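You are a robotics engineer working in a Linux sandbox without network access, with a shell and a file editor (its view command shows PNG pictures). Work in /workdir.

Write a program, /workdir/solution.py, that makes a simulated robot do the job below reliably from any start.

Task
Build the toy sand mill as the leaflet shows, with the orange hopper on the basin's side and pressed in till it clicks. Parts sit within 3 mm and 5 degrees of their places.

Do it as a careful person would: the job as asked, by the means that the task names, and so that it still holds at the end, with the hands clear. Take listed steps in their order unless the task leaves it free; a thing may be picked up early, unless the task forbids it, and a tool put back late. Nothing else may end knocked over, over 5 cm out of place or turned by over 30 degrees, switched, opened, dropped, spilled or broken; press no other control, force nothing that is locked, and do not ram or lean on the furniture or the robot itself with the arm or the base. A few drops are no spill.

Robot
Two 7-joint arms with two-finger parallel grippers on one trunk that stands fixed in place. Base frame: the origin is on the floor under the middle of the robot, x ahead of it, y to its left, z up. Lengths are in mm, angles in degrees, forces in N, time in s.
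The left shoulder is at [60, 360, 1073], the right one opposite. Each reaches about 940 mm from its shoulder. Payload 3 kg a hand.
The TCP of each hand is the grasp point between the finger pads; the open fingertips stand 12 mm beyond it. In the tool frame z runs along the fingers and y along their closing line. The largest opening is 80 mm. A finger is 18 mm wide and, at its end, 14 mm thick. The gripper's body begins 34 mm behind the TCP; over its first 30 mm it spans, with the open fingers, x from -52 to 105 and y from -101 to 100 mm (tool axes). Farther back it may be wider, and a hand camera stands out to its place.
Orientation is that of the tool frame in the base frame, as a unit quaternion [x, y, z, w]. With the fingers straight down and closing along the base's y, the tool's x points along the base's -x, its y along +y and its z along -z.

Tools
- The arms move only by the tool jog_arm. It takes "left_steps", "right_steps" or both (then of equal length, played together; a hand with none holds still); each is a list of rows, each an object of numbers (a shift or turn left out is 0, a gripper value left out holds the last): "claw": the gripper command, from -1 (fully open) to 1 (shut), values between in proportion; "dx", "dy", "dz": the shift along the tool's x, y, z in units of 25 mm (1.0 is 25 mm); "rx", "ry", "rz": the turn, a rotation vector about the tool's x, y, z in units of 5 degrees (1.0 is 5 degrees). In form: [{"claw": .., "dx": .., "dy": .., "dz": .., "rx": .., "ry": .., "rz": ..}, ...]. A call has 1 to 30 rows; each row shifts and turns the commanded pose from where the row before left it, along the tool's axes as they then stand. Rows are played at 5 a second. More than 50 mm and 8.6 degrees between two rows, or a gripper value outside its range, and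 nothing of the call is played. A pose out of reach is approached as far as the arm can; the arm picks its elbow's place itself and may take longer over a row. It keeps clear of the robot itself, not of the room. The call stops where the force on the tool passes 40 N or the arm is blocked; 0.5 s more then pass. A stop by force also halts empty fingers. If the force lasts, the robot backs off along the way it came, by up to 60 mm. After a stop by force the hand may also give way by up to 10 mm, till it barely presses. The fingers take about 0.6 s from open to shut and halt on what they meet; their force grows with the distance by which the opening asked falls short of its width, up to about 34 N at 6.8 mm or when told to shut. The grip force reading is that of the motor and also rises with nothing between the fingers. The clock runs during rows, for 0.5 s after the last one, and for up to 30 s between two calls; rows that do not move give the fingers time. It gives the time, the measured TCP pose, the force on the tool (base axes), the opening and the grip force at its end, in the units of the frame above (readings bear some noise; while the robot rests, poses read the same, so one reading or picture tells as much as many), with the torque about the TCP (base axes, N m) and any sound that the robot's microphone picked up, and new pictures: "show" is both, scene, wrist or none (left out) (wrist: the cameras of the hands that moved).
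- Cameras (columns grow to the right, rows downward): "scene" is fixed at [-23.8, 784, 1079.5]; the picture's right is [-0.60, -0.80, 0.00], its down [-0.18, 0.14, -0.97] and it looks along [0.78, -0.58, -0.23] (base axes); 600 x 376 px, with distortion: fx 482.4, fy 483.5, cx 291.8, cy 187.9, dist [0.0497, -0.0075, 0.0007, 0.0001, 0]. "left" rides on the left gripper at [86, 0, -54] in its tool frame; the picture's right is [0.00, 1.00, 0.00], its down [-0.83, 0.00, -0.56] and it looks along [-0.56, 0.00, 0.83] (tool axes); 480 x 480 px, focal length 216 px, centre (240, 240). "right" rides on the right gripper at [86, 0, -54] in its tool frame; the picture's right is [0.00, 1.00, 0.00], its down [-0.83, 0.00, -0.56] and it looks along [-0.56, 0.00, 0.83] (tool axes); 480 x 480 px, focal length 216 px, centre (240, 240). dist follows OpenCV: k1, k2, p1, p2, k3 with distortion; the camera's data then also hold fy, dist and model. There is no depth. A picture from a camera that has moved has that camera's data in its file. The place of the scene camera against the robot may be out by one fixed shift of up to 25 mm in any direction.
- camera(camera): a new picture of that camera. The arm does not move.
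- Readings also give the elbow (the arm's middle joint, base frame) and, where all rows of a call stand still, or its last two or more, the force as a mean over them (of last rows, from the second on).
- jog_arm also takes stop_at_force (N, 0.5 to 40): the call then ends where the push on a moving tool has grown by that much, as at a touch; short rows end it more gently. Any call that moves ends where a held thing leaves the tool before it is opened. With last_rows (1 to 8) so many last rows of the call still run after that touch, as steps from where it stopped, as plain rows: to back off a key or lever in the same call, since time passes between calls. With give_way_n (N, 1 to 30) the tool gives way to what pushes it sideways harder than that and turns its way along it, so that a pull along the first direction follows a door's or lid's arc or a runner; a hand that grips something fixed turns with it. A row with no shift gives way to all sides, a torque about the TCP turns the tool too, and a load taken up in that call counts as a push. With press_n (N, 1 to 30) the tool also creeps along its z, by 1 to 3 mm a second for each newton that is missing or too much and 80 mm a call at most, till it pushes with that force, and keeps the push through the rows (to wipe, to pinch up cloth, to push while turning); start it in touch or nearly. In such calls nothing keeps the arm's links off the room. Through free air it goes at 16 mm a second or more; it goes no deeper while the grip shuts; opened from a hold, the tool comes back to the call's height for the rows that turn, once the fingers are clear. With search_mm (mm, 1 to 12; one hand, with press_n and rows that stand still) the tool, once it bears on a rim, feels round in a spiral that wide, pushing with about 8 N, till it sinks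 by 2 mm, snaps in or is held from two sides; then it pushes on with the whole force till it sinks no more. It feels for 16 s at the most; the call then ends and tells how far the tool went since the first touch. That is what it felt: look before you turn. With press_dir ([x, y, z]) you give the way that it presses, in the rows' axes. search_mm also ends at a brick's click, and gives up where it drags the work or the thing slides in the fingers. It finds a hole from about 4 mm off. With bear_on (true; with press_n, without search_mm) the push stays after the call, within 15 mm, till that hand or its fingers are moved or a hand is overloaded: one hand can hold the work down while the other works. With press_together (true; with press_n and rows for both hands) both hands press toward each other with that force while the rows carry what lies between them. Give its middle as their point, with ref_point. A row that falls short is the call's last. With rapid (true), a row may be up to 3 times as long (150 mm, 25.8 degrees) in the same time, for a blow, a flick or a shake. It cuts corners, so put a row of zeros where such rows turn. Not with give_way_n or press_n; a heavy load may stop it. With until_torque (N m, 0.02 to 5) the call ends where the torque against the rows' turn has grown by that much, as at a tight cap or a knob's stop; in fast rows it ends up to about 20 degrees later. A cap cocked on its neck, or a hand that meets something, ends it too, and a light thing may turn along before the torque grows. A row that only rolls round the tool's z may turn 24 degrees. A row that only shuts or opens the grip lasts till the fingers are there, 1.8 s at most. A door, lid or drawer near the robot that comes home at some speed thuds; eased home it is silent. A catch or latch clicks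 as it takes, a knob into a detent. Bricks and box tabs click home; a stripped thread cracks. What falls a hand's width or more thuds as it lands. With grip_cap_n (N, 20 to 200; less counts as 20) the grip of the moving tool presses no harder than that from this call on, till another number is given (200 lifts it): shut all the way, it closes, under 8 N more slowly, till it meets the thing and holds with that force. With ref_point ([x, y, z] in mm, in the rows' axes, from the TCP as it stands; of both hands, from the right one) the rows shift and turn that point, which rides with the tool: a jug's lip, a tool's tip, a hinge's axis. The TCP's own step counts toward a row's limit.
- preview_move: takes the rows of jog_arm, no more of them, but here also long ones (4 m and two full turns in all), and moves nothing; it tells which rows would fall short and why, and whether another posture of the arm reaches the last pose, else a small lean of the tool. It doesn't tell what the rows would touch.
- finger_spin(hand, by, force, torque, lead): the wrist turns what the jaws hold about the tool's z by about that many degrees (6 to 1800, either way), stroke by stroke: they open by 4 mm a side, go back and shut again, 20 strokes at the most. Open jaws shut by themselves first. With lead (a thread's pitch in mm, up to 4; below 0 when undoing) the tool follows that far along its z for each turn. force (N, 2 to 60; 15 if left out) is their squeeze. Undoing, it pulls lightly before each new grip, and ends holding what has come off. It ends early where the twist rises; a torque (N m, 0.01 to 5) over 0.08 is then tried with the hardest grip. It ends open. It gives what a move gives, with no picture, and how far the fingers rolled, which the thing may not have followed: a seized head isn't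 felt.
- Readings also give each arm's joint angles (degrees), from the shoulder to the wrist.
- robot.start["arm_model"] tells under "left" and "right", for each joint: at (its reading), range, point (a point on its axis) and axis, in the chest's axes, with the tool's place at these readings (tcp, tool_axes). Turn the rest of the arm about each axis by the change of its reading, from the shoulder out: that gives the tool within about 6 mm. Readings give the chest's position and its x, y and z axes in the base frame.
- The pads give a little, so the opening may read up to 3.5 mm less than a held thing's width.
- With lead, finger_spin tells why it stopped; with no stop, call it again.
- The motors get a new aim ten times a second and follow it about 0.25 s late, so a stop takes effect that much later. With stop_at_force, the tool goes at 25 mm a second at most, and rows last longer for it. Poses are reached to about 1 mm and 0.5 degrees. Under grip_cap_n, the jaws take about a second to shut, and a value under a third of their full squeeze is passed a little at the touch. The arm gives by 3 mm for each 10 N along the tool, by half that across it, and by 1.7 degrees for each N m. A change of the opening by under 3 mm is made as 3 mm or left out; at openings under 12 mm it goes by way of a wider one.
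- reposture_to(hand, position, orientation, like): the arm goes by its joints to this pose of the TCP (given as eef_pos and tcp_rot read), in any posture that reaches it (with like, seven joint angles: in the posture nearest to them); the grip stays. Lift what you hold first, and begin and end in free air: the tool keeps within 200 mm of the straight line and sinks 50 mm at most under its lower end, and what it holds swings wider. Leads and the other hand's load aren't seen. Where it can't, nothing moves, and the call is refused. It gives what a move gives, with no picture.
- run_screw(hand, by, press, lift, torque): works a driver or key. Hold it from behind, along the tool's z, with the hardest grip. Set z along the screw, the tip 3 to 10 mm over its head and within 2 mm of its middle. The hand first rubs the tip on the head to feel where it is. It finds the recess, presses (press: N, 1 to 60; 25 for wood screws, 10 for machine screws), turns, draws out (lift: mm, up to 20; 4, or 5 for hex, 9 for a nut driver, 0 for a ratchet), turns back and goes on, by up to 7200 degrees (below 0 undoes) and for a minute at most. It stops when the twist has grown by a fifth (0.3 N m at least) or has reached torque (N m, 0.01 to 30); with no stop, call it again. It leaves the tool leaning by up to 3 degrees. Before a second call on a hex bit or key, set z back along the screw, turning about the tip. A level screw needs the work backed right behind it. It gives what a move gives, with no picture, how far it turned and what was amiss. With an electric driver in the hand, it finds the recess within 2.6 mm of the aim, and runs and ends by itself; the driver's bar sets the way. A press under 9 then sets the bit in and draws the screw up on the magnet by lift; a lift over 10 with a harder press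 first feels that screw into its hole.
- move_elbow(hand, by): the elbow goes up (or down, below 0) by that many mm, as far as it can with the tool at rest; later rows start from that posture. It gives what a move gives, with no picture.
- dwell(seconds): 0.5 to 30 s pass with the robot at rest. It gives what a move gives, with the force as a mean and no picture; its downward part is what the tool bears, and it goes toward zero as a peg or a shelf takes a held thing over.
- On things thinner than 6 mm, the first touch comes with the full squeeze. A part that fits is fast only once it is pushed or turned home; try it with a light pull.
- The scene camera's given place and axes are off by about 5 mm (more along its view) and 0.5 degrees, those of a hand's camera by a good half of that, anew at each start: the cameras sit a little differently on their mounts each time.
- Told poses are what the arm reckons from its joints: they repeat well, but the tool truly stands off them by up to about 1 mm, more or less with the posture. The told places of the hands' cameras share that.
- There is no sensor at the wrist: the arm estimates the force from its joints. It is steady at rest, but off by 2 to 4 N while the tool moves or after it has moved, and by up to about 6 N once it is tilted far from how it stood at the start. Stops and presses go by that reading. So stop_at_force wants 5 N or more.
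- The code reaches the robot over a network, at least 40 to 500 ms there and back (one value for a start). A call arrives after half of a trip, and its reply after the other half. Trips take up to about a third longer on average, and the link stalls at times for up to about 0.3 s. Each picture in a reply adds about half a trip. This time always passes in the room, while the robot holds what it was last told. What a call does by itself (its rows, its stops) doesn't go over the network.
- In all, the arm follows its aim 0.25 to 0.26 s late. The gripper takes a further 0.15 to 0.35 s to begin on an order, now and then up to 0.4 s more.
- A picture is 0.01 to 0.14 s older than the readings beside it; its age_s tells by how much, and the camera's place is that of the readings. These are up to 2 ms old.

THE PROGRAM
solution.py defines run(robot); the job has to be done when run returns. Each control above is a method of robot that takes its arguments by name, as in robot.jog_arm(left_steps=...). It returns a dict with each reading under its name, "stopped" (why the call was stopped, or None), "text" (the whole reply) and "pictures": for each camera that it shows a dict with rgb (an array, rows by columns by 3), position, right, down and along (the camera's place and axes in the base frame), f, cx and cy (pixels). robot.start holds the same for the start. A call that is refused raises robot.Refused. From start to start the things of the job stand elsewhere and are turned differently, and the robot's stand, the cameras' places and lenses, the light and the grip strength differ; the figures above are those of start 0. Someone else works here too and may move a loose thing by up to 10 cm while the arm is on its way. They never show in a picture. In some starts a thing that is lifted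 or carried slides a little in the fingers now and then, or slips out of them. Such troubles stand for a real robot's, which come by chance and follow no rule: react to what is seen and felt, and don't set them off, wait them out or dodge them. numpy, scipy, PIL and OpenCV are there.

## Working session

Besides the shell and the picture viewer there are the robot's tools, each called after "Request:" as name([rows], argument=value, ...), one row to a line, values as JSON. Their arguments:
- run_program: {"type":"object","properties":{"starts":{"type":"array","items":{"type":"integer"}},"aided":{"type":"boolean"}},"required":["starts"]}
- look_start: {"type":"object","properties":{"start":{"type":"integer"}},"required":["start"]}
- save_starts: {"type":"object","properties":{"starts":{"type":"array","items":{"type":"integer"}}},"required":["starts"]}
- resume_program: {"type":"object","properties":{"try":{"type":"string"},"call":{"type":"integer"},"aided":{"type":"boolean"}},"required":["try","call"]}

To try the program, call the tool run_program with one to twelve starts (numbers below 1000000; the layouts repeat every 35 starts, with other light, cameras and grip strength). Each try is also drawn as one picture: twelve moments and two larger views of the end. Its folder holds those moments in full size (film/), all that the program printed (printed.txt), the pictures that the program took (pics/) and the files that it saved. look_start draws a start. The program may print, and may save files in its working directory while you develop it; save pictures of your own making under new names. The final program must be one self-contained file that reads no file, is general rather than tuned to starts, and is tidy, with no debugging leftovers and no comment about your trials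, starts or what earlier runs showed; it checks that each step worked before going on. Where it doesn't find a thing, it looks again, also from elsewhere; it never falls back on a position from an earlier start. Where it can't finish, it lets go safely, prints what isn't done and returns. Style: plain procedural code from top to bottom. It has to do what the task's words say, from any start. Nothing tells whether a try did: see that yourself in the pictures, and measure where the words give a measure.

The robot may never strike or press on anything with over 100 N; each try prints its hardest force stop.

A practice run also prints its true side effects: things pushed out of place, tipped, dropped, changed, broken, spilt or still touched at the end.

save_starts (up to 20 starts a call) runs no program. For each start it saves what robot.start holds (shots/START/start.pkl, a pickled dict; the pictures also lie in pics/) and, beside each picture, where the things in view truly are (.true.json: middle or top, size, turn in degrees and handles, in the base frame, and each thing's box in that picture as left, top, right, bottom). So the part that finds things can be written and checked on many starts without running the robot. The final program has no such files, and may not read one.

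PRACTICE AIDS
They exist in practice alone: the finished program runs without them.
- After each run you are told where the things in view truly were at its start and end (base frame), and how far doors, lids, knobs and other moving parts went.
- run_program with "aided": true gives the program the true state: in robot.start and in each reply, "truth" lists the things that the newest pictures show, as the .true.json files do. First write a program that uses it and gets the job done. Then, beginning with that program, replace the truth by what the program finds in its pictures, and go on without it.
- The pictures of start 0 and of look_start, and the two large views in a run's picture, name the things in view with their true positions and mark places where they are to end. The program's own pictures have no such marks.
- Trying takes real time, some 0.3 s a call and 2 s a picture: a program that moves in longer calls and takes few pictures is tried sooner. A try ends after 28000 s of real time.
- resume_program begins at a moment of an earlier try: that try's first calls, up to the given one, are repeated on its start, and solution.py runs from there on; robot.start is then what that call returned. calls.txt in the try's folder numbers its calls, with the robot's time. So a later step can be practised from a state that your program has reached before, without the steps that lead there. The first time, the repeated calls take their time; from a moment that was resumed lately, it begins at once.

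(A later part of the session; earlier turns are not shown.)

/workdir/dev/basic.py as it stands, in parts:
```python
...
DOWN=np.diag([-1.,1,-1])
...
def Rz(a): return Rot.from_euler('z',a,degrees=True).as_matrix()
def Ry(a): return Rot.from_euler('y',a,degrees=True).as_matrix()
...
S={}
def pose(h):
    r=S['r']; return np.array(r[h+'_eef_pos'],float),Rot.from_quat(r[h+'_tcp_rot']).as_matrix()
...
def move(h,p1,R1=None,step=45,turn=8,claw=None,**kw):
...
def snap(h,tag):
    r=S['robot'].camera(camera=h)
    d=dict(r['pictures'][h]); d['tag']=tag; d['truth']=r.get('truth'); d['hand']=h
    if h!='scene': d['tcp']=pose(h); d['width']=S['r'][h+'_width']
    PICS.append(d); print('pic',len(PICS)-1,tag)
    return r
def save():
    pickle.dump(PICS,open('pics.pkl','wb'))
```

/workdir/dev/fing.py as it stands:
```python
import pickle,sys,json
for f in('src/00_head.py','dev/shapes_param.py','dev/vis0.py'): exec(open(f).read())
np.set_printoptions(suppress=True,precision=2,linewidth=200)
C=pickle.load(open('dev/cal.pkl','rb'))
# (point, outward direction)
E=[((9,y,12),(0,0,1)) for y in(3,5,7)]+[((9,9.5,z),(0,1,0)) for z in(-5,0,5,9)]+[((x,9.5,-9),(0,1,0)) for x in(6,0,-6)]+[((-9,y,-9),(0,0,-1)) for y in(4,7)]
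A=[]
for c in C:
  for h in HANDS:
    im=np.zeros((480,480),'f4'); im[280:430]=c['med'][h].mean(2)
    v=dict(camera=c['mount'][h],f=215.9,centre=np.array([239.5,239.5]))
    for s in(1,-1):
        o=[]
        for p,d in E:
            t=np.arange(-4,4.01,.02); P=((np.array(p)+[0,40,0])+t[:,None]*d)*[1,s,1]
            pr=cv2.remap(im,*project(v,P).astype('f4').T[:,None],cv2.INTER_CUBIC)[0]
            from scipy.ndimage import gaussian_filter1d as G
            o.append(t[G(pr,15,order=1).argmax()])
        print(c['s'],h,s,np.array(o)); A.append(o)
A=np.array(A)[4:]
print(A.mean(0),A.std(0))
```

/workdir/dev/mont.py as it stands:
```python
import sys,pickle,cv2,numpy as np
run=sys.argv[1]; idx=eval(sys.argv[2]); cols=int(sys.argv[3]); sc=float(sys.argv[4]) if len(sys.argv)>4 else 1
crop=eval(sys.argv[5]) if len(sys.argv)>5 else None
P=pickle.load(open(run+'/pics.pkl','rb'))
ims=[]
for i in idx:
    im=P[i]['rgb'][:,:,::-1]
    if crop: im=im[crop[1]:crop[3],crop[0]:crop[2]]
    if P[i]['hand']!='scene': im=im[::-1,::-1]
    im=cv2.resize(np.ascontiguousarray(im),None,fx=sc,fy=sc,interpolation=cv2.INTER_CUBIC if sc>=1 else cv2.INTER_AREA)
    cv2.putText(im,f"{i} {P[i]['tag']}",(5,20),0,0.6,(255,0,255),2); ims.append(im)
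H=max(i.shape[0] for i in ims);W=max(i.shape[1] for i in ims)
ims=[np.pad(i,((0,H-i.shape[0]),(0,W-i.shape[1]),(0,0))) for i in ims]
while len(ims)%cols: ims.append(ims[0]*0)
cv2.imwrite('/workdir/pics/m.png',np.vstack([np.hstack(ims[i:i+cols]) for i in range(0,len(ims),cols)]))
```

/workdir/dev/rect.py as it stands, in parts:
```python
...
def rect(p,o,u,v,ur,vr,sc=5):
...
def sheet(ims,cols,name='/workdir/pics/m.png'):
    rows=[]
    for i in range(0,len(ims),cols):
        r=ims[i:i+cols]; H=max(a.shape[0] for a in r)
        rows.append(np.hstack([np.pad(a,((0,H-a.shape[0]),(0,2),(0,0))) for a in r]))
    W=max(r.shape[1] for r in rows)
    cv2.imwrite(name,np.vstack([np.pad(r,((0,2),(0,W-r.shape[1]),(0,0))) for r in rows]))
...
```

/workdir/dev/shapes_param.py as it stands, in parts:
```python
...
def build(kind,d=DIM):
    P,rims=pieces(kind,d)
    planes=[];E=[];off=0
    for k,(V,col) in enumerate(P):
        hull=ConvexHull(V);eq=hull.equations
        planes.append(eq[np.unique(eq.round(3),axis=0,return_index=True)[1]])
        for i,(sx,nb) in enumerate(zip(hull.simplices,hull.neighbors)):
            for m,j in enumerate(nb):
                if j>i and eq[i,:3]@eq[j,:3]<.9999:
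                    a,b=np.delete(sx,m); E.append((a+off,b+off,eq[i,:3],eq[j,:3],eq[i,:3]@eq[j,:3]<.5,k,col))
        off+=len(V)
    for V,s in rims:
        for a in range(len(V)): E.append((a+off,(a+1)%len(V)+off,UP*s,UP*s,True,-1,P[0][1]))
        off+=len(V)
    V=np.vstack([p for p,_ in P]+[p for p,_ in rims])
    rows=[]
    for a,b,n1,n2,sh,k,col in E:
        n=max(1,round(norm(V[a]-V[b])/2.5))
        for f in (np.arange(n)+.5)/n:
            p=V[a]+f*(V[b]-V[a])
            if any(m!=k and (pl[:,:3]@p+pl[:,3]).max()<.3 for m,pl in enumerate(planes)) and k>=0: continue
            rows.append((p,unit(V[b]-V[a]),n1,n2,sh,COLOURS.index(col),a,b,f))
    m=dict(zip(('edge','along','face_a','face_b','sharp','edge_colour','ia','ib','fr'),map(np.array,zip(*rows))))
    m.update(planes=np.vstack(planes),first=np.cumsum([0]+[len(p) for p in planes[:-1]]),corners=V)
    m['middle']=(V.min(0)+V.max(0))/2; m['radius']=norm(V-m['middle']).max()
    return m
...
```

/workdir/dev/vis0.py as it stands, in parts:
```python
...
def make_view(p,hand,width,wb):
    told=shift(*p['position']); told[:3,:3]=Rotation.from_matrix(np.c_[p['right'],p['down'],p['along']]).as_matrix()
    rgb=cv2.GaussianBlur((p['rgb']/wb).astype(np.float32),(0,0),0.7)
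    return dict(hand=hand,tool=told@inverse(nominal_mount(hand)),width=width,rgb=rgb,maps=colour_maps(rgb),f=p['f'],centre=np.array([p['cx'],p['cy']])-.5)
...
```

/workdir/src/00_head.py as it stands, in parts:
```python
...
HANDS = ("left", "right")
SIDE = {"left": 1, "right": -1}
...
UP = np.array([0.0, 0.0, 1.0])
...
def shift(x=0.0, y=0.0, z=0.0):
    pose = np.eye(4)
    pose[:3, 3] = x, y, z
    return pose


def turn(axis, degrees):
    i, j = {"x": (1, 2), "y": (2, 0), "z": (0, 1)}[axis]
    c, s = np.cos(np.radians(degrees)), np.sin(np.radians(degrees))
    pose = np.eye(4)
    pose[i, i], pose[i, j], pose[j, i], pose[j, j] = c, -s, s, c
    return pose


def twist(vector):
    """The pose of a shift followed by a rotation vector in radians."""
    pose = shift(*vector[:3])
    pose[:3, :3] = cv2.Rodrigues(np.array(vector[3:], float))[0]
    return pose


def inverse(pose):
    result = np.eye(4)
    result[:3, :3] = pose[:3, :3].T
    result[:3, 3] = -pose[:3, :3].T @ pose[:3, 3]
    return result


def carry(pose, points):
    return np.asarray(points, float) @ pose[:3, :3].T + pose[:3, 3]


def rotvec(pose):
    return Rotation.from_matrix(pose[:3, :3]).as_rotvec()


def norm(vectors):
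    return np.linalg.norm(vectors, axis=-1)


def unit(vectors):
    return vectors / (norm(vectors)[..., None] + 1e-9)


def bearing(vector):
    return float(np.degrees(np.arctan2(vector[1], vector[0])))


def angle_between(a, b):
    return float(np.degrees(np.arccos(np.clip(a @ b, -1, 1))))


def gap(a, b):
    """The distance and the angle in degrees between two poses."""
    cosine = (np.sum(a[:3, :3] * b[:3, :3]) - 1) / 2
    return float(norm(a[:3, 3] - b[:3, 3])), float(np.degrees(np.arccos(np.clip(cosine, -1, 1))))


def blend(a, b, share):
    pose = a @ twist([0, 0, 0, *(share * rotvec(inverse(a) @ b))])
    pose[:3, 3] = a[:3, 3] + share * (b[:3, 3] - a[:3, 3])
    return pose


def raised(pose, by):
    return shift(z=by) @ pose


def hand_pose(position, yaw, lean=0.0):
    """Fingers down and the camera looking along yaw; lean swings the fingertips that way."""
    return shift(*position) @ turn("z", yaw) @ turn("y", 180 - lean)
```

```bash
cd /workdir; sed -i 's/^E=.*/E=[((9,y,9),(0,0,1)) for y in(2,4.5,7)]+[((9,9.3,z),(0,1,0)) for z in(-8,-4,0,4)]+[((x,9.3,-12.4),(0,1,0)) for x in(6,2,-2,-6)]+[((-9,y,-12.4),(0,0,-1)) for y in(2.5,4.5,6.5)]/' dev/fing.py; python3 dev/fing.py
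```

```text
7 left 1 [-0.2  -0.16 -0.14 -2.94  0.06  0.02 -0.08 -3.1  -1.34 -0.12  2.84 -2.68  2.    1.64]
7 left -1 [-0.06 -0.06  0.08 -2.8   0.14  0.04  0.08 -3.56 -3.62 -2.8  -2.6   1.1   1.96  1.28]
7 right 1 [ 0.14  0.16  0.28 -3.48 -0.32 -0.4  -0.3  -2.62 -3.46 -1.64 -3.32 -2.88  0.6   0.96]
7 right -1 [ 0.22  0.4   0.4  -3.4   0.08 -0.02 -0.06 -3.6  -3.56 -2.12  0.72  2.42 -1.64 -3.66]
4 left 1 [ 0.46  0.64  0.8  -3.56  0.04 -0.06 -0.14 -3.56 -2.86 -1.54 -1.76 -2.88 -3.06 -0.98]
4 left -1 [ 0.9   0.96  0.84 -3.54  0.18  0.08  0.04 -3.42 -2.86 -1.    1.76 -3.36 -2.92  2.84]
4 right 1 [-0.28 -0.2  -0.16 -2.74  0.   -0.04 -0.02 -2.74 -3.58 -2.   -3.34 -1.12 -3.52 -0.38]
4 right -1 [-0.34 -0.24 -0.3  -3.16 -0.24 -0.24 -0.32  1.14 -3.48 -2.5   0.46 -2.7   1.9   1.9 ]
6 left 1 [-0.46 -0.38 -0.34 -2.88  0.12  0.   -0.14 -3.34 -3.44  1.52 -1.74  2.84  3.48  2.54]
6 left -1 [-0.26 -0.26 -0.24 -3.1  -0.08 -0.1  -0.12 -3.26 -2.88 -0.9  -3.7  -0.7   2.66  3.52]
6 right 1 [-0.08  0.08  0.06 -3.06 -0.12  0.02 -0.1  -3.56 -3.42 -0.86 -2.1   1.66  1.54  1.44]
6 right -1 [-0.1  -0.1  -0.06 -3.34 -0.08 -0.12 -0.16 -2.44  2.4   3.66 -3.54 -3.42  1.08  3.74]
11 left 1 [-0.62 -0.48 -0.42 -2.92 -0.1  -0.14 -0.2  -3.6  -2.32 -0.46 -3.62 -2.94  2.64  0.68]
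11 left -1 [-0.6  -0.52 -0.38 -2.8  -0.08 -0.1  -0.18 -2.72 -3.08  1.24  1.36 -3.4  -2.62 -0.24]
11 right 1 [ 0.04  0.2   0.2  -3.04  0.08  0.08 -0.02 -3.2  -2.18 -1.72 -1.58  0.88  0.76  0.54]
11 right -1 [-0.14 -0.06  0.14 -3.18  0.04 -0.18 -0.1   0.94 -3.36 -2.38 -1.64  3.48  0.42  2.6 ]
[-0.12 -0.03  0.01 -3.11 -0.02 -0.07 -0.12 -2.48 -2.59 -0.58 -1.62 -0.97  0.2   1.52] [0.42 0.43 0.41 0.25 0.11 0.1  0.09 1.61 1.56 1.76 1.82 2.46 2.43 1.52]
```

```bash
cd /workdir; sed -i 's/^E=.*/E=[((9,y,9),(0,0,1)) for y in(2,4.5,7)]+[((9,9.3,z),(0,1,0)) for z in(-3,0,3,6)]+[((x,9.3,-5.6),(0,1,0)) for x in(6,2,-2,-6)]+[((-9,y,-5.6),(0,0,-1)) for y in(2.5,4.5,6.5)]/' dev/fing.py; python3 dev/fing.py | tail -7
```

```text
6 right 1 [-0.08  0.08  0.06 -0.16  0.02 -0.08 -0.08 -0.88 -0.82 -0.78 -0.88 -0.14 -0.14 -0.1 ]
6 right -1 [-0.1  -0.1  -0.06 -0.1  -0.12 -0.2  -0.2  -1.1  -0.98 -0.96 -1.04 -0.22 -0.2  -0.24]
11 left 1 [-0.62 -0.48 -0.42 -0.08 -0.14 -0.18 -0.28 -0.62 -0.74 -0.66 -0.58  0.14  0.14  0.18]
11 left -1 [-0.6  -0.52 -0.38 -0.06 -0.1  -0.06 -0.08 -0.38 -0.34 -0.46 -0.48  0.12  0.18  0.34]
11 right 1 [ 0.04  0.2   0.2   0.1   0.08 -0.02 -0.06 -0.92 -0.9  -0.96 -1.08 -0.32 -0.18 -0.22]
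11 right -1 [-0.14 -0.06  0.14  0.   -0.18 -0.04 -0.16 -0.96 -0.96 -0.9  -0.98 -0.18 -0.02  0.12]
[-0.12 -0.03  0.01 -0.02 -0.07 -0.1  -0.15 -0.81 -0.85 -0.85 -0.82 -0.2  -0.14 -0.09] [0.42 0.43 0.41 0.12 0.1  0.12 0.11 0.38 0.39 0.33 0.4  0.4  0.42 0.43]
```

```bash
cd /workdir; cat dev/basic.py > solution.py; cat >> solution.py <<'E'
def run(robot):
    S['robot']=robot; S['r']=robot.start
    f=open('log.txt','w')
    h='left'
    move(h,[600,200,950],DOWN)
    def cam():
        p=robot.camera(camera=h)['pictures'][h]
        a=np.radians(34.2); M=np.array([[0,1,0],[-np.cos(a),0,-np.sin(a)],[-np.sin(a),0,np.cos(a)]]).T
        R=np.c_[p['right'],p['down'],p['along']]@M.T
        return (p['position']-R@[86,-1,-54]-[600,200,950]).round(2),Rot.from_matrix(DOWN.T@R).as_rotvec(degrees=True).round(2)
    print('after move',cam(),file=f)
    for i in range(2):
        robot.dwell(seconds=1); print('dwell',cam(),file=f)
    def j(rows,**k):
        r=robot.jog_arm(left_steps=rows,**k); print(rows,r['time_s'],(np.array(r['left_eef_pos'])-[600,200,950]).round(1),*cam(),r['left_ft_force'],file=f)
    for i in range(2): j([dict(dx=0)])
    for i in range(5): j([dict(dy=0.3/25)])
    for i in range(3): j([dict(dy=-1/25)])
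    for i in range(2): j([dict(dy=1/25),dict(dy=0),dict(dy=0),dict(dy=0)])
    for i in range(3): j([dict(dz=5/25)])
    for i in range(3): j([dict(dz=5/25,dy=0.5/25)])
    for i in range(2): j([dict(dz=-15/25)])
    for i in range(3): j([dict(rz=0.1)])
    j([dict(dz=1)],stop_at_force=6)
    j([dict(dz=-1)])
    j([dict(claw=0)]);j([dict(claw=1)]);j([dict(claw=0.5)])
    print(robot.jog_arm(left_steps=[dict(dx=0)]*5,press_n=5)['text'],file=f)
    j([dict(dx=0)])
    p,R=pose(h)
    r=robot.reposture_to(hand=h,position=[600,200,1000],orientation=[0,1,0,0],like=[16,10,0,120,0,50,16]); print(r['text'],r.keys(),cam(),file=f)
    j([dict(dx=0)])
    move('right',[500,-300,1100],Rz(-100)@Ry(-50)@DOWN); snap('right','cam')
    save()
E
```

```text
(no output)
```

Request:
run_program(starts=[23], aided=true)

```text
start 23: the program ran to its end; ended at 45 s after 71 calls; force stops 0; side effects: none; picture: runs/007_start23/film.png
truly, at the start (base frame, mm): yellow mill base middle [651.0, 346.0, 761.0], turned -172.0 degrees; blue side frame middle [464.0, 472.0, 784.0], turned -52.0 degrees; blue side frame middle [573.0, 205.0, 784.0], turned -29.0 degrees; red paddle wheel middle [577.0, 666.0, 782.0], turned 178.0 degrees; green side frame middle [529.0, 69.0, 796.0], turned 165.0 degrees; green side frame middle [674.0, 214.0, 796.0], turned 79.0 degrees; red paddle wheel middle [653.0, -100.0, 782.0], turned 159.0 degrees; white bridge middle [637.0, 539.0, 774.0], turned 25.0 degrees; purple strainer middle [637.0, 106.0, 765.0], turned -90.0 degrees; pink flag middle [425.0, 581.0, 791.0], turned 143.0 degrees; orange hopper middle [782.0, 226.0, 775.0], turned 176.0 degrees; tennis ball middle [848.0, 12.0, 785.0], turned 115.0 degrees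; black trinket dish middle [848.0, 12.0, 758.0], turned -65.0 degrees
truly, at the end (base frame, mm): yellow mill base middle [651.0, 346.0, 761.0], turned -172.0 degrees; blue side frame middle [464.0, 472.0, 784.0], turned -52.0 degrees; blue side frame middle [573.0, 205.0, 784.0], turned -29.0 degrees; red paddle wheel middle [577.0, 666.0, 782.0], turned 178.0 degrees; green side frame middle [529.0, 69.0, 796.0], turned 165.0 degrees; green side frame middle [674.0, 214.0, 796.0], turned 79.0 degrees; red paddle wheel middle [653.0, -100.0, 782.0], turned 159.0 degrees; white bridge middle [637.0, 539.0, 774.0], turned 25.0 degrees; purple strainer middle [637.0, 106.0, 765.0], turned -90.0 degrees; pink flag middle [425.0, 581.0, 791.0], turned 143.0 degrees; orange hopper middle [782.0, 226.0, 775.0], turned 176.0 degrees; tennis ball middle [848.0, 12.0, 785.0], turned 115.0 degrees; black trinket dish middle [848.0, 12.0, 758.0], turned -65.0 degrees; sand mill leaflet middle [954.0, 356.0, 881.0], turned -76.0 degrees
left t 2.0 to [600. 200. 950.] err [ 0.2 -0.4  0.2] [0.11 0.23 0.  ] F [-1.8, 0.3, -0.3] w 80.0 [2.5, 11.9, 14.3, 122.7, -4.1, 46.1, 19.4] None
right t 45.2 to [ 500. -300. 1100.] err [ 0.1 -0.4  0.5] [-0.1  -0.29 -0.25] F [0.3, 1.1, 0.6] w 80.0 [-69.4, -52.4, 78.6, 125.1, 1.5, 78.8, 97.7] None
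pic 0 cam
```

```bash
cd /workdir; cat runs/007*/log.txt | cut -c1-600 | grep -v ^right; python3 dev/mont.py runs/007_start23 "[0]" 1 1
```

```text
after move (array([ 0.5 , -0.24, -0.17]), array([-0.05,  0.11, -0.01]))
dwell (array([ 0.35, -0.27,  0.19]), array([-0.  , -0.06, -0.08]))
dwell (array([ 0.35, -0.28,  0.18]), array([-0.  , -0.05, -0.08]))
[{'dx': 0}] 6.3 [ 0.2 -0.4  0.1] [ 0.35 -0.37  0.18] [-0.01 -0.05 -0.08] [-1.2, 0.3, -0.9]
[{'dx': 0}] 7.3 [ 0.2 -0.4  0.1] [ 0.35 -0.27  0.18] [-0.01 -0.05 -0.08] [-1.2, 0.3, -0.8]
[{'dy': 0.012}] 8.2 [ 0.2 -0.4  0.1] [ 0.35 -0.27  0.18] [-0.01 -0.05 -0.08] [-1.3, 0.3, -0.9]
[{'dy': 0.012}] 9.2 [0.4 0.8 0.1] [0.53 0.7  0.46] [ 0.01 -0.04 -0.08] [-1.1, -0.2, -0.7]
[{'dy': 0.012}] 10.3 [0.4 0.8 0.1] [0.53 0.6  0.46] [ 0.01 -0.04 -0.07] [-1.1, -0.3, -0.7]
[{'dy': 0.012}] 11.2 [0.4 0.8 0.1] [0.53 0.6  0.46] [ 0.01 -0.04 -0.07] [-1.1, -0.3, -0.8]
[{'dy': 0.012}] 12.2 [0.8 1.8 0. ] [0.82 1.49 0.24] [ 0.01 -0.03 -0.07] [-0.8, -0.7, -0.2]
[{'dy': -0.04}] 13.1 [0.3 0.7 0.3] [0.42 0.69 0.23] [ 0.   -0.02 -0.06] [-0.4, -0.5, -0.6]
[{'dy': -0.04}] 14.1 [ 0.3 -0.4  0.2] [ 0.54 -0.49  0.27] [ 0.   -0.04 -0.07] [-0.1, 0.0, -0.9]
[{'dy': -0.04}] 15.0 [ 0.2 -1.2  0.4] [ 0.16 -1.26  0.29] [-0.   -0.06 -0.09] [0.3, 0.3, -1.1]
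[{'dy': 0.04}, {'dy': 0}, {'dy': 0}, {'dy': 0}] 16.5 [ 0.3 -0.3  0.2] [ 0.44 -0.3   0.27] [-0.   -0.04 -0.06] [0.2, -0.2, -1.2]
[{'dy': 0.04}, {'dy': 0}, {'dy': 0}, {'dy': 0}] 18.3 [0.6 0.4 0.2] [0.55 0.51 0.47] [-0.   -0.05 -0.07] [0.1, -0.5, -1.4]
[{'dz': 0.2}] 19.2 [ 0.7  0.3 -4.7] [ 0.84  0.47 -4.44] [ 0.02 -0.04 -0.06] [0.3, -0.3, -0.3]
[{'dz': 0.2}] 20.1 [ -0.4   0.7 -10.2] [-0.37  0.62 -9.96] [-0.01 -0.03 -0.07] [0.4, -0.3, 0.1]
[{'dz': 0.2}] 21.1 [  0.5   0.5 -14.8] [  0.44   0.51 -14.65] [ 0.01 -0.03 -0.08] [0.1, -0.2, 0.7]
[{'dz': 0.2, 'dy': 0.02}] 22.0 [  0.4   0.4 -20. ] [  0.46   0.61 -19.81] [-0.01 -0.06 -0.07] [-0.2, -0.8, 1.4]
[{'dz': 0.2, 'dy': 0.02}] 22.9 [ -0.1   1.6 -24.4] [  0.45   1.72 -24.53] [ 0.   -0.05 -0.08] [0.2, -0.5, 0.4]
[{'dz': 0.2, 'dy': 0.02}] 23.9 [  0.5   1.6 -30.3] [  0.53   1.74 -30.27] [-0.01 -0.03 -0.08] [0.1, -0.5, 1.6]
[{'dz': -0.6}] 24.8 [  0.    1.9 -15. ] [  0.16   1.81 -14.72] [ 0.01 -0.05 -0.08] [-0.5, 0.0, -2.0]
[{'dz': -0.6}] 25.7 [ 0.5  1.7 -0.2] [0.16 1.72 0.29] [-0.01 -0.06 -0.07] [0.2, -0.9, -0.9]
[{'rz': 0.1}] 26.6 [ 0.4  1.7 -0.1] [ 0.25  1.75 -0.11] [ 0.02 -0.06  0.43] [0.4, -1.0, -0.8]
[{'rz': 0.1}] 27.6 [0.4 1.6 0. ] [0.46 1.91 0.39] [ 0.   -0.06  0.93] [0.4, -1.0, -1.1]
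[{'rz': 0.1}] 28.5 [0.4 1.6 0. ] [0.45 1.64 0.29] [-0.01 -0.06  1.44] [0.6, -0.7, -1.6]
[{'dz': 1}] 30.2 [  0.5   1.9 -25.2] [  0.51   2.15 -24.98] [ 0.01 -0.01  1.43] [0.8, -0.7, 0.9]
[{'dz': -1}] 31.2 [ 0.4  1.8 -0.2] [ 0.37  2.14 -0.09] [-0.   -0.07  1.44] [-1.2, -0.7, -0.9]
[{'claw': 0}] 32.5 [ 0.4  1.9 -0.2] [ 0.45  2.15 -0.21] [-0.   -0.06  1.43] [-1.2, -0.8, -0.7]
[{'claw': 1}] 33.9 [ 0.4  1.9 -0.2] [ 0.45  2.15 -0.21] [-0.01 -0.06  1.43] [-1.2, -0.7, -0.5]
[{'claw': 0.5}] 35.2 [ 0.4  1.9 -0.2] [ 0.46  2.15 -0.21] [-0.01 -0.06  1.43] [-1.3, -0.7, -0.6]
time_s: 37.0
left_eef_pos: [600.4, 201.7, 939.6]
left_tcp_rot: [0.013, 1.0, 0.0, 0.0]
left_ft_force: [-1.0, -0.3, 0.6]
left_mean force: [-0.85, -0.49, 0.42]
left_torque: [0.05, -0.16, -0.06]
left_width: 20.0
left_finger_force: 0.0
left_joint angles: [2.6, 12.7, 14.0, 123.4, -4.3, 44.4, 17.9]
left_elbow: [207.0, 333.2, 1364.2]
left joints allow a turn about the tool's z of: [260.0, -100.0]
chest position: [-0.2, 0.0, 1073.0]
chest axes: [[1.0, 0.0, 0.0], [0.0, 1.0, 0.0], [0.0, 0.0, 1.0]]
[{'dx': 0}] 37.8 [  0.5   1.8 -10.1] [  0.46   1.75 -10.1 ] [-0.   -0.07  1.44] [-1.1, -0.4, 0.7]
time_s: 39.1
left_eef_pos: [599.9, 199.7, 1000.5]
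left_tcp_rot: [0.002, 1.0, 0.003, 0.003]
left_ft_force: [-0.5, -1.2, -2.7]
left_torque: [0.15, -0.15, -0.14]
left_width: 20.0
left_finger_force: 0.2
left_joint angles: [17.8, 7.0, -1.2, 120.7, -0.2, 52.1, 16.6]
left_elbow: [174.9, 324.9, 1377.1]
chest position: [-0.2, -0.1, 1073.0]
chest axes: [[1.0, 0.0, 0.0], [0.0, 1.0, 0.0001], [0.0, -0.0001, 1.0]] dict_keys(['stopped', 'text', 'time_s', 'left_eef_pos', 'left_tcp_rot', 'left_ft_force', 'left_torque', 'left_width', 'left_finger_force', 'left_joint angles', 'left_elbow', 'right_eef_pos', 'right_tcp_rot', 'right_ft_force', 'right_torque', 'right_width', 'right_finger_force', 'right_joint angles', 'right_elbow', 'chest position', 'chest axes', 'truth', 'pictures']) (array([ 0.3 , -0.26, 50.69]), array([-0.27, -0.32,  0.15]))
[{'dx': 0}] 40.0 [ 0.  -0.3 50. ] [ 0.28 -0.28 50.44] [-0.29 -0.29  0.16] [-0.4, -1.1, -2.6]
```

View /workdir/pics/m.png

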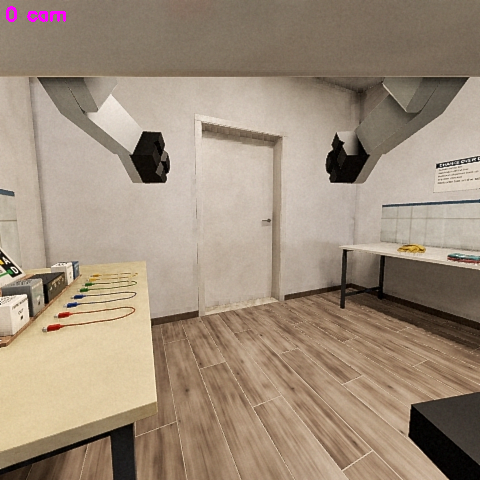

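```bash
cd /workdir; cat > dev/leaf.py <<'E'
import pickle,sys,json
for f in('src/00_head.py','dev/shapes_param.py','dev/vis0.py'): exec(open(f).read())
sys.path.insert(0,'dev'); from rect import sheet,rect
from scipy.optimize import minimize
C=pickle.load(open('dev/cal.pkl','rb'))[0]
P=pickle.load(open('runs/004_start7/pics.pkl','rb'))
for p in P:
    v=make_view(p,'left',80,np.ones(3)); c=v['tool']@C['mount']['left']; p['position']=c[:3,3]; p['right'],p['down'],p['along']=c[:3,:3].T
def R(i,x,ur=(-225,225),vr=(-15,310),sc=2):
    F=shift(957,85,738)@turn('z',x[2])@shift(x[0])@turn('y',x[1])
    return rect(P[i],F[:3,3],-F[:3,1],F[:3,2],ur,vr,sc)
def cost(x):
    g=lambda i,vr: cv2.GaussianBlur(R(i,x,(-150,50),vr,1).astype('f4').mean(2),(0,0),1.5).ravel()
    return -np.corrcoef(g(0,(20,150)),g(10,(20,150)))[0,1]-np.corrcoef(g(0,(100,240)),g(6,(100,240)))[0,1]-np.corrcoef(g(7,(100,240)),g(6,(100,240)))[0,1]
r=minimize(cost,[-96,26,4],method='Nelder-Mead'); print(r.x,r.fun)
sheet([R(0,r.x),R(10,r.x,(-225,50))],2)
E
python3 dev/leaf.py
```

```text
[-98.41147192  29.08653408   3.39235379] -2.2460875099422966
```

View /workdir/pics/m.png

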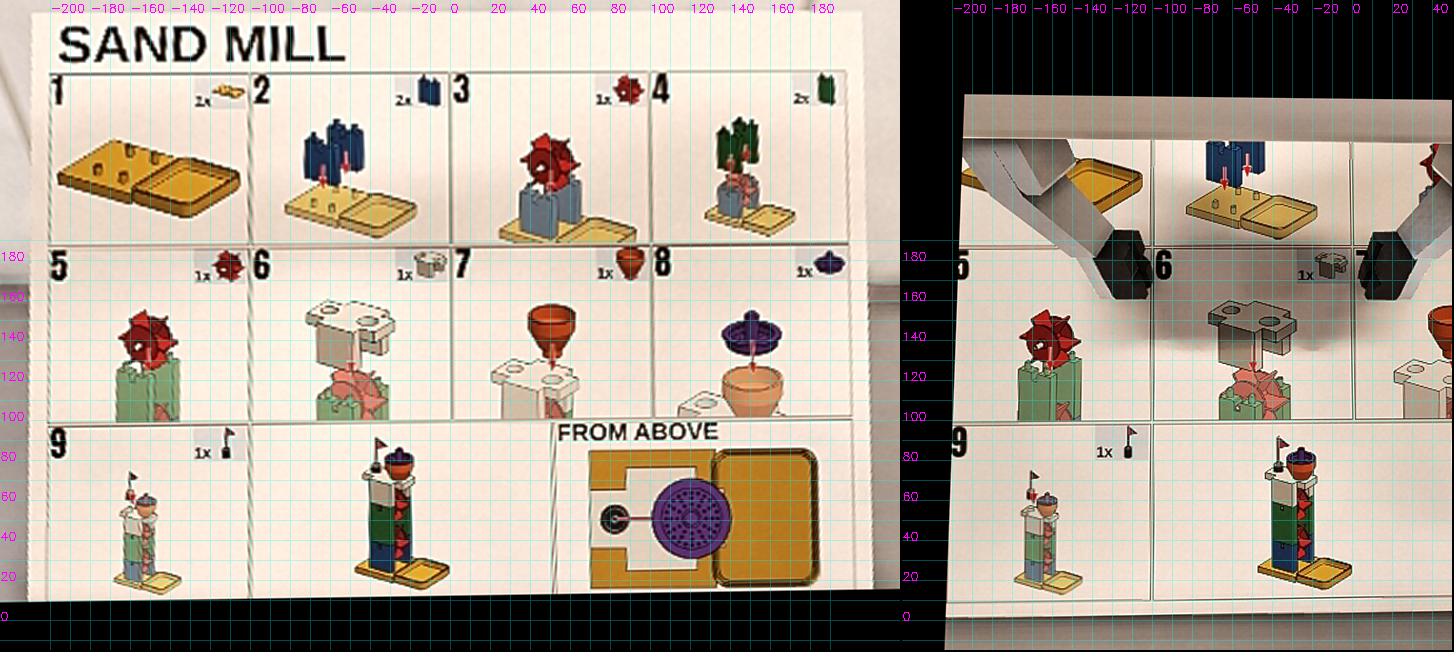

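```bash
cd /workdir; df -h . | tail -1; cat > src/10_shapes.py <<'E'
# ---------------------------------------------------------------- shapes

# A colour's lowest and highest hue and its least saturation.
HUES = {"red": (-8, 8, 0.5), "orange": (6, 29, 0.55), "yellow": (31, 57, 0.52), "lime": (59, 82, 0.45),
        "green": (105, 155, 0.36), "blue": (200, 235, 0.4), "purple": (250, 292, 0.33),
        "pink": (-45, -9, 0.3)}
COLOURS = [*HUES, "black", "white", "bright"]
BLACK, WHITE, BRIGHT = range(len(HUES), len(COLOURS))

PEG_X, PEG_Y = 16, 29
FRAME_HEIGHT = {"blue": 60, "green": 84}
PLATE_TOP = 13
BLUE_TOP = PLATE_TOP + FRAME_HEIGHT["blue"]
GREEN_TOP = BLUE_TOP + FRAME_HEIGHT["green"]
BRIDGE_TOP = GREEN_TOP + 52
HOPPER_X, FLAG_X = 22, -34

# The leaflet's steps. Places are in the base's frame: amid its pegs, with x toward the basin.
STEPS = [("blue", shift(0, PEG_Y, PLATE_TOP)), ("blue", shift(0, -PEG_Y, PLATE_TOP)),
         ("wheel", shift(0, 0, BLUE_TOP - 8)),
         ("green", shift(0, PEG_Y, BLUE_TOP)), ("green", shift(0, -PEG_Y, BLUE_TOP)),
         ("wheel", shift(0, 0, GREEN_TOP - 8)),
         ("bridge", shift(0, 0, GREEN_TOP)),
         ("hopper", shift(HOPPER_X, 0, BRIDGE_TOP - 12)),
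         ("strainer", shift(HOPPER_X, 0, BRIDGE_TOP + 32)),
         ("flag", shift(FLAG_X, 0, BRIDGE_TOP - 11))]

# The leaflet's sheet and its coloured drawings: colour, to the left of the middle, up the sheet, radius.
SHEET = turn("y", 28.5)
DRAWINGS = [("yellow", 170, 222, 9), ("yellow", 130, 217, 9), ("blue", 57, 234, 9), ("red", -50, 230, 9),
            ("green", -144, 240, 7), ("red", 151, 141, 10), ("orange", -50, 149, 8),
            ("purple", -150, 142, 8), ("purple", -120, 51, 16), ("yellow", -160, 35, 14),
            ("yellow", -160, 67, 14)]


def box(x0, x1, y0, y1, z0, z1):
    return np.array(list(itertools.product((x0, x1), (y0, y1), (z0, z1))), float)


def ring(radius, z, x=0.0, y=0.0, count=24):
    angles = (np.arange(count) + 0.5) * 2 * np.pi / count
    return np.c_[x + radius * np.cos(angles), y + radius * np.sin(angles), np.full(count, float(z))]


def lathe(profile, x=0.0, y=0.0, count=24):
    return np.vstack([ring(radius, z, x, y, count) for radius, z in profile])


def peg(x, y, z):
    return lathe([(3.9, z), (3.9, z + 10.3), (3.2, z + 11)], x, y, 12)


def basin_outline(inset, z):
    arcs = ring(11.3 - inset, z, count=20)
    return arcs + np.sign(arcs) * [27.4, 38.5, 0] + [76.1, 0, 0]


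def slab(outline, half):
    return np.array([(x, y, z) for x, z in outline for y in (-half, half)], float)


def pieces(kind):
    """A thing as coloured convex pieces, each given by its corners, and the rims of its hollows."""
    if kind == "base":
        basin = np.vstack([basin_outline(0, 18.3), basin_outline(2, 0.5)])
        pegs = [peg(x, y, 12.5) for x in (-PEG_X, PEG_X) for y in (-PEG_Y, PEG_Y)]
        solids = [box(-51.5, 39.2, -49.6, 49.6, 0.5, 12.5), basin, *pegs]
        return [("yellow", solid) for solid in solids], [basin_outline(2.5, 18.3)]
    if kind in FRAME_HEIGHT:
        top = FRAME_HEIGHT[kind] - 0.3
        slot = top - 11.6
        post = slab([(4.4, slot), (25.7, slot), (25.7, top), (5.5, top), (4.4, top - 1.2)], 7.7)
        solids = [box(-25.7, 25.7, -7.7, 7.7, 0.5, slot), post, post * [-1, 1, 1],
                  peg(-PEG_X, 0, top), peg(PEG_X, 0, top)]
        return [(kind, solid) for solid in solids], []
    if kind == "wheel":
        solids = [carry(turn("y", a), box(-37.6, 37.6, -17.4, 17.4, -1.2, 1.2)) for a in (0, 60, 120)]
        for side in (turn("x", 90), turn("x", -90)):
            solids.append(carry(side, lathe([(27, 14.8), (27, 17.9)])))
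            solids.append(carry(side, lathe([(5.8, 17.9), (5.8, 20.2)], count=12)))
        axle = carry(turn("x", 90), lathe([(3.7, -35.3), (3.7, 35.3)], count=12))
        return [("red", solid) for solid in solids] + [("white", axle)], []
    if kind == "bridge":
        leg = box(-26, 26, 21, 37, 0.5, 51.7)
        solids = [box(-52, 46, -21, 21, 38.1, 51.7), leg, leg * [1, -1, 1]]
        return [("white", solid) for solid in solids], [ring(12.5, 51.7, HOPPER_X), ring(10.4, 51.7, FLAG_X)]
    if kind == "hopper":
        solids = [lathe([(11.5, 0.5), (11.5, 12.2)]), lathe([(15.1, 12.2), (27.6, 35.7), (29, 54)], count=36)]
        return [("orange", solid) for solid in solids], [ring(25.8, 54, count=36)]
    if kind == "strainer":
        solids = [lathe([(24.7, 0.5), (24.7, 10.5)]), lathe([(28.8, 10.5), (28.8, 12.7)], count=36),
                  lathe([(7.1, 12.7), (7.1, 32), (5.5, 33.6)], count=16)]
        return [("purple", solid) for solid in solids], [ring(21.9, 12.7, count=36)]
    if kind == "flag":
        return [("black", lathe([(9.7, 0.5), (9.7, 24.8)], count=20)),
                ("black", lathe([(2.3, 24.8), (2.3, 85.2)], count=12)),
                ("pink", slab([(0, 61.3), (0, 84.5), (25.7, 72.9)], 1))], []
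    if kind == "ball":
        arc = np.radians(np.arange(-75, 76, 25))
        return [("lime", lathe(zip(33 * np.cos(arc), 37 + 33 * np.sin(arc))))], []
    spots = [(colour, carry(SHEET @ shift(0, y, z) @ turn("y", -90), lathe([(r, 0), (r, 1)], count=8)))
             for colour, y, z, r in DRAWINGS]
    return [("white", carry(SHEET, box(0, 3, -210, 210, 0, 302))), *spots], []


def depth_in(planes, points):
    """How far points lie inside the nearest of some convex pieces; below zero outside them all."""
    return np.max([-(points @ p[:, :3].T + p[:, 3]).max(axis=1) for p in planes]
                  + [np.full(len(points), -np.inf)], axis=0)


def thinned(points, cell):
    return np.unique(np.round(points / cell), axis=0, return_index=True)[1]


def edge_rows(a, b, face_a, face_b, sharp, colour):
    count = max(1, round(norm(b - a) / 2.5))
    return [[*(a + (k + 0.5) / count * (b - a)), *unit(b - a), *face_a, *face_b, sharp, colour]
            for k in range(count)]


@functools.cache
def shape(kind):
    """A thing's bounding planes, points along its edges and points on its skin."""
    solids, rims = pieces(kind)
    hulls = [ConvexHull(corners) for _, corners in solids]
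    planes = [hull.equations[thinned(hull.equations, 0.001)] for hull in hulls]
    random = np.random.default_rng(0)
    edges, skin = [], []
    for k, hull in enumerate(hulls):
        colour, normals, others = COLOURS.index(solids[k][0]), hull.equations[:, :3], planes[:k] + planes[k + 1:]
        lines, dots = [], []
        for i, triangle in enumerate(hull.points[hull.simplices]):
            for opposite, j in enumerate(hull.neighbors[i]):
                if j > i and normals[i] @ normals[j] < 0.9999:
                    a, b = np.delete(triangle, opposite, axis=0)
                    lines += edge_rows(a, b, normals[i], normals[j], normals[i] @ normals[j] < 0.5, colour)
            area = norm(np.cross(*(triangle[1:] - triangle[0]))) / 2
            count = 1 + int(area / (40 if area > 1e4 else 3))
            dots += [[*p, *normals[i], colour] for p in random.dirichlet(np.ones(3), count) @ triangle]
        lines, dots = np.array(lines), np.array(dots)
        edges += list(lines[depth_in(others, lines[:, :3]) < -0.3])
        skin += list(dots[depth_in(others, dots[:, :3]) < -0.3])
    for rim in rims:
        for a, b in zip(rim, np.roll(rim, 1, axis=0)):
            edges += edge_rows(a, b, UP, UP, True, COLOURS.index(solids[0][0]))
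    edges, skin = np.array(edges), random.permutation(np.array(skin))
    skin = skin[thinned(skin[:, :3], 3.5)]
    corners = np.vstack([hull.points for hull in hulls])
    cloud = np.vstack([corners, edges[:, :3], skin[:, :3]])
    middle = (corners.min(axis=0) + corners.max(axis=0)) / 2
    return {"pieces": planes, "planes": np.vstack(planes), "first": np.cumsum([0, *map(len, planes[:-1])]),
            "edge": edges[:, :3], "along": edges[:, 3:6], "face_a": edges[:, 6:9], "face_b": edges[:, 9:12],
            "sharp": edges[:, 12] > 0, "edge_colour": edges[:, 13].astype(int),
            "skin": skin[:, :3], "normal": skin[:, 3:6], "skin_colour": skin[:, 6].astype(int),
            "cloud": cloud[thinned(cloud, 12 if kind == "leaflet" else 6)], "corners": corners,
            "middle": middle, "half": np.ptp(corners, axis=0) / 2, "radius": norm(corners - middle).max()}


def middle_of(thing):
    return carry(thing["pose"], shape(thing["kind"])["middle"])


def lowest(kind, pose):
    return carry(pose, shape(kind)["corners"])[:, 2].min() - 0.5


def tilted_onto(down):
    """The smallest turn that brings a direction straight down."""
    axis = np.cross(down, -UP) + [1e-6, 0, 0]
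    return twist([0, 0, 0, *(axis / norm(axis) * np.radians(angle_between(down, -UP)))])


@functools.cache
def rests(kind):
    """The different ways in which a part can lie on a table at height zero; upright comes first."""
    corners, centre = shape(kind)["corners"], shape(kind)["skin"].mean(axis=0)
    faces = ConvexHull(corners).equations
    feet = centre - faces[:, :3] * (faces[:, :3] @ centre + faces[:, 3])[:, None]
    found, profiles = [], []
    for down in [-UP, *faces[depth_in([faces], feet) > -0.05, :3]]:
        pose = tilted_onto(down)
        pose = raised(pose, -lowest(kind, pose))
        profile = np.percentile(carry(pose, corners)[:, 2], range(0, 101, 10))
        profile = np.r_[profile, 10 * down[1] * (kind in ("bridge", "flag"))]
        if all(np.abs(profile - other).max() > 3 for other in profiles):
            found.append(pose)
            profiles.append(profile)
    return found


@functools.cache
def symmetries(kind):
    """The turns that leave a part looking the same."""
    if kind in ("hopper", "strainer"):
        return [turn("z", a) for a in range(0, 360, 15)]
    if kind == "wheel":
        return [turn("z", a) @ turn("y", b) for a in (0, 180) for b in range(0, 360, 60)]
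    return [np.eye(4), turn("z", 180)] if kind in FRAME_HEIGHT else [np.eye(4)]


def nearest_twin(kind, pose, like):
    """Of the poses that look the same as the given one, the one that is turned most like another."""
    if kind in ("hopper", "strainer"):
        turned = inverse(pose) @ like
        return pose @ turn("z", bearing([turned[0, 0] + turned[1, 1], turned[1, 0] - turned[0, 1]]))
    return min((pose @ twin for twin in symmetries(kind)), key=lambda twin: gap(twin, like)[1])


E
cat > src/20_vision.py <<'E'
# ---------------------------------------------------------------- pictures

# Points on the black pad's outline, y counted from the pad's face, each with its outward direction.
PAD_MARKS = np.array([(9, y, 8.95, 0, 0, 1) for y in (2.5, 4.5, 6.5)]
                     + [(9, 9.2, z, 0, 1, 0) for z in (-2, 1, 4, 6)]
                     + [(x, 8.47, -5.6, 0, 1, 0) for x in (6, 2, -2, -6)]
                     + [(-9, y, -5.45, 0, 0, -1) for y in (2.5, 4.5, 6.5)])
FINGER_OUTLINE = [box(-10, 10, -2, 15, -7, 11),
                  np.vstack([box(-10, 10, 7, 17, -6, -5), box(-12, 12, 16, 34, -32, -30)]),
                  box(-14, 14, 8, 50, -40, -24)]


def nominal_mount(hand):
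    """The camera's pose in the tool frame, as the robot reckons it."""
    return shift(86, -SIDE[hand], -54) @ turn("y", -34.2) @ turn("z", 90)


def ramp(values, middle, half):
    return np.clip(0.5 + (values - middle) / (2 * half), 0, 1)


def colour_maps(rgb):
    """For each of the colours, how surely each pixel has it, from 0 to 255."""
    hue, saturation, value = cv2.split(cv2.cvtColor(rgb, cv2.COLOR_RGB2HSV))
    chroma = saturation * value
    maps = []
    for low, high, least in HUES.values():
        off = np.abs((hue - (low + high) / 2 + 180) % 360 - 180)
        maps.append((1 - ramp(off, (high - low) / 2, 2)) * ramp(chroma / (value + 6), least, 0.1))
    plain = 1 - np.max(maps, axis=0)
    level = float(np.percentile(value[:300], 65))
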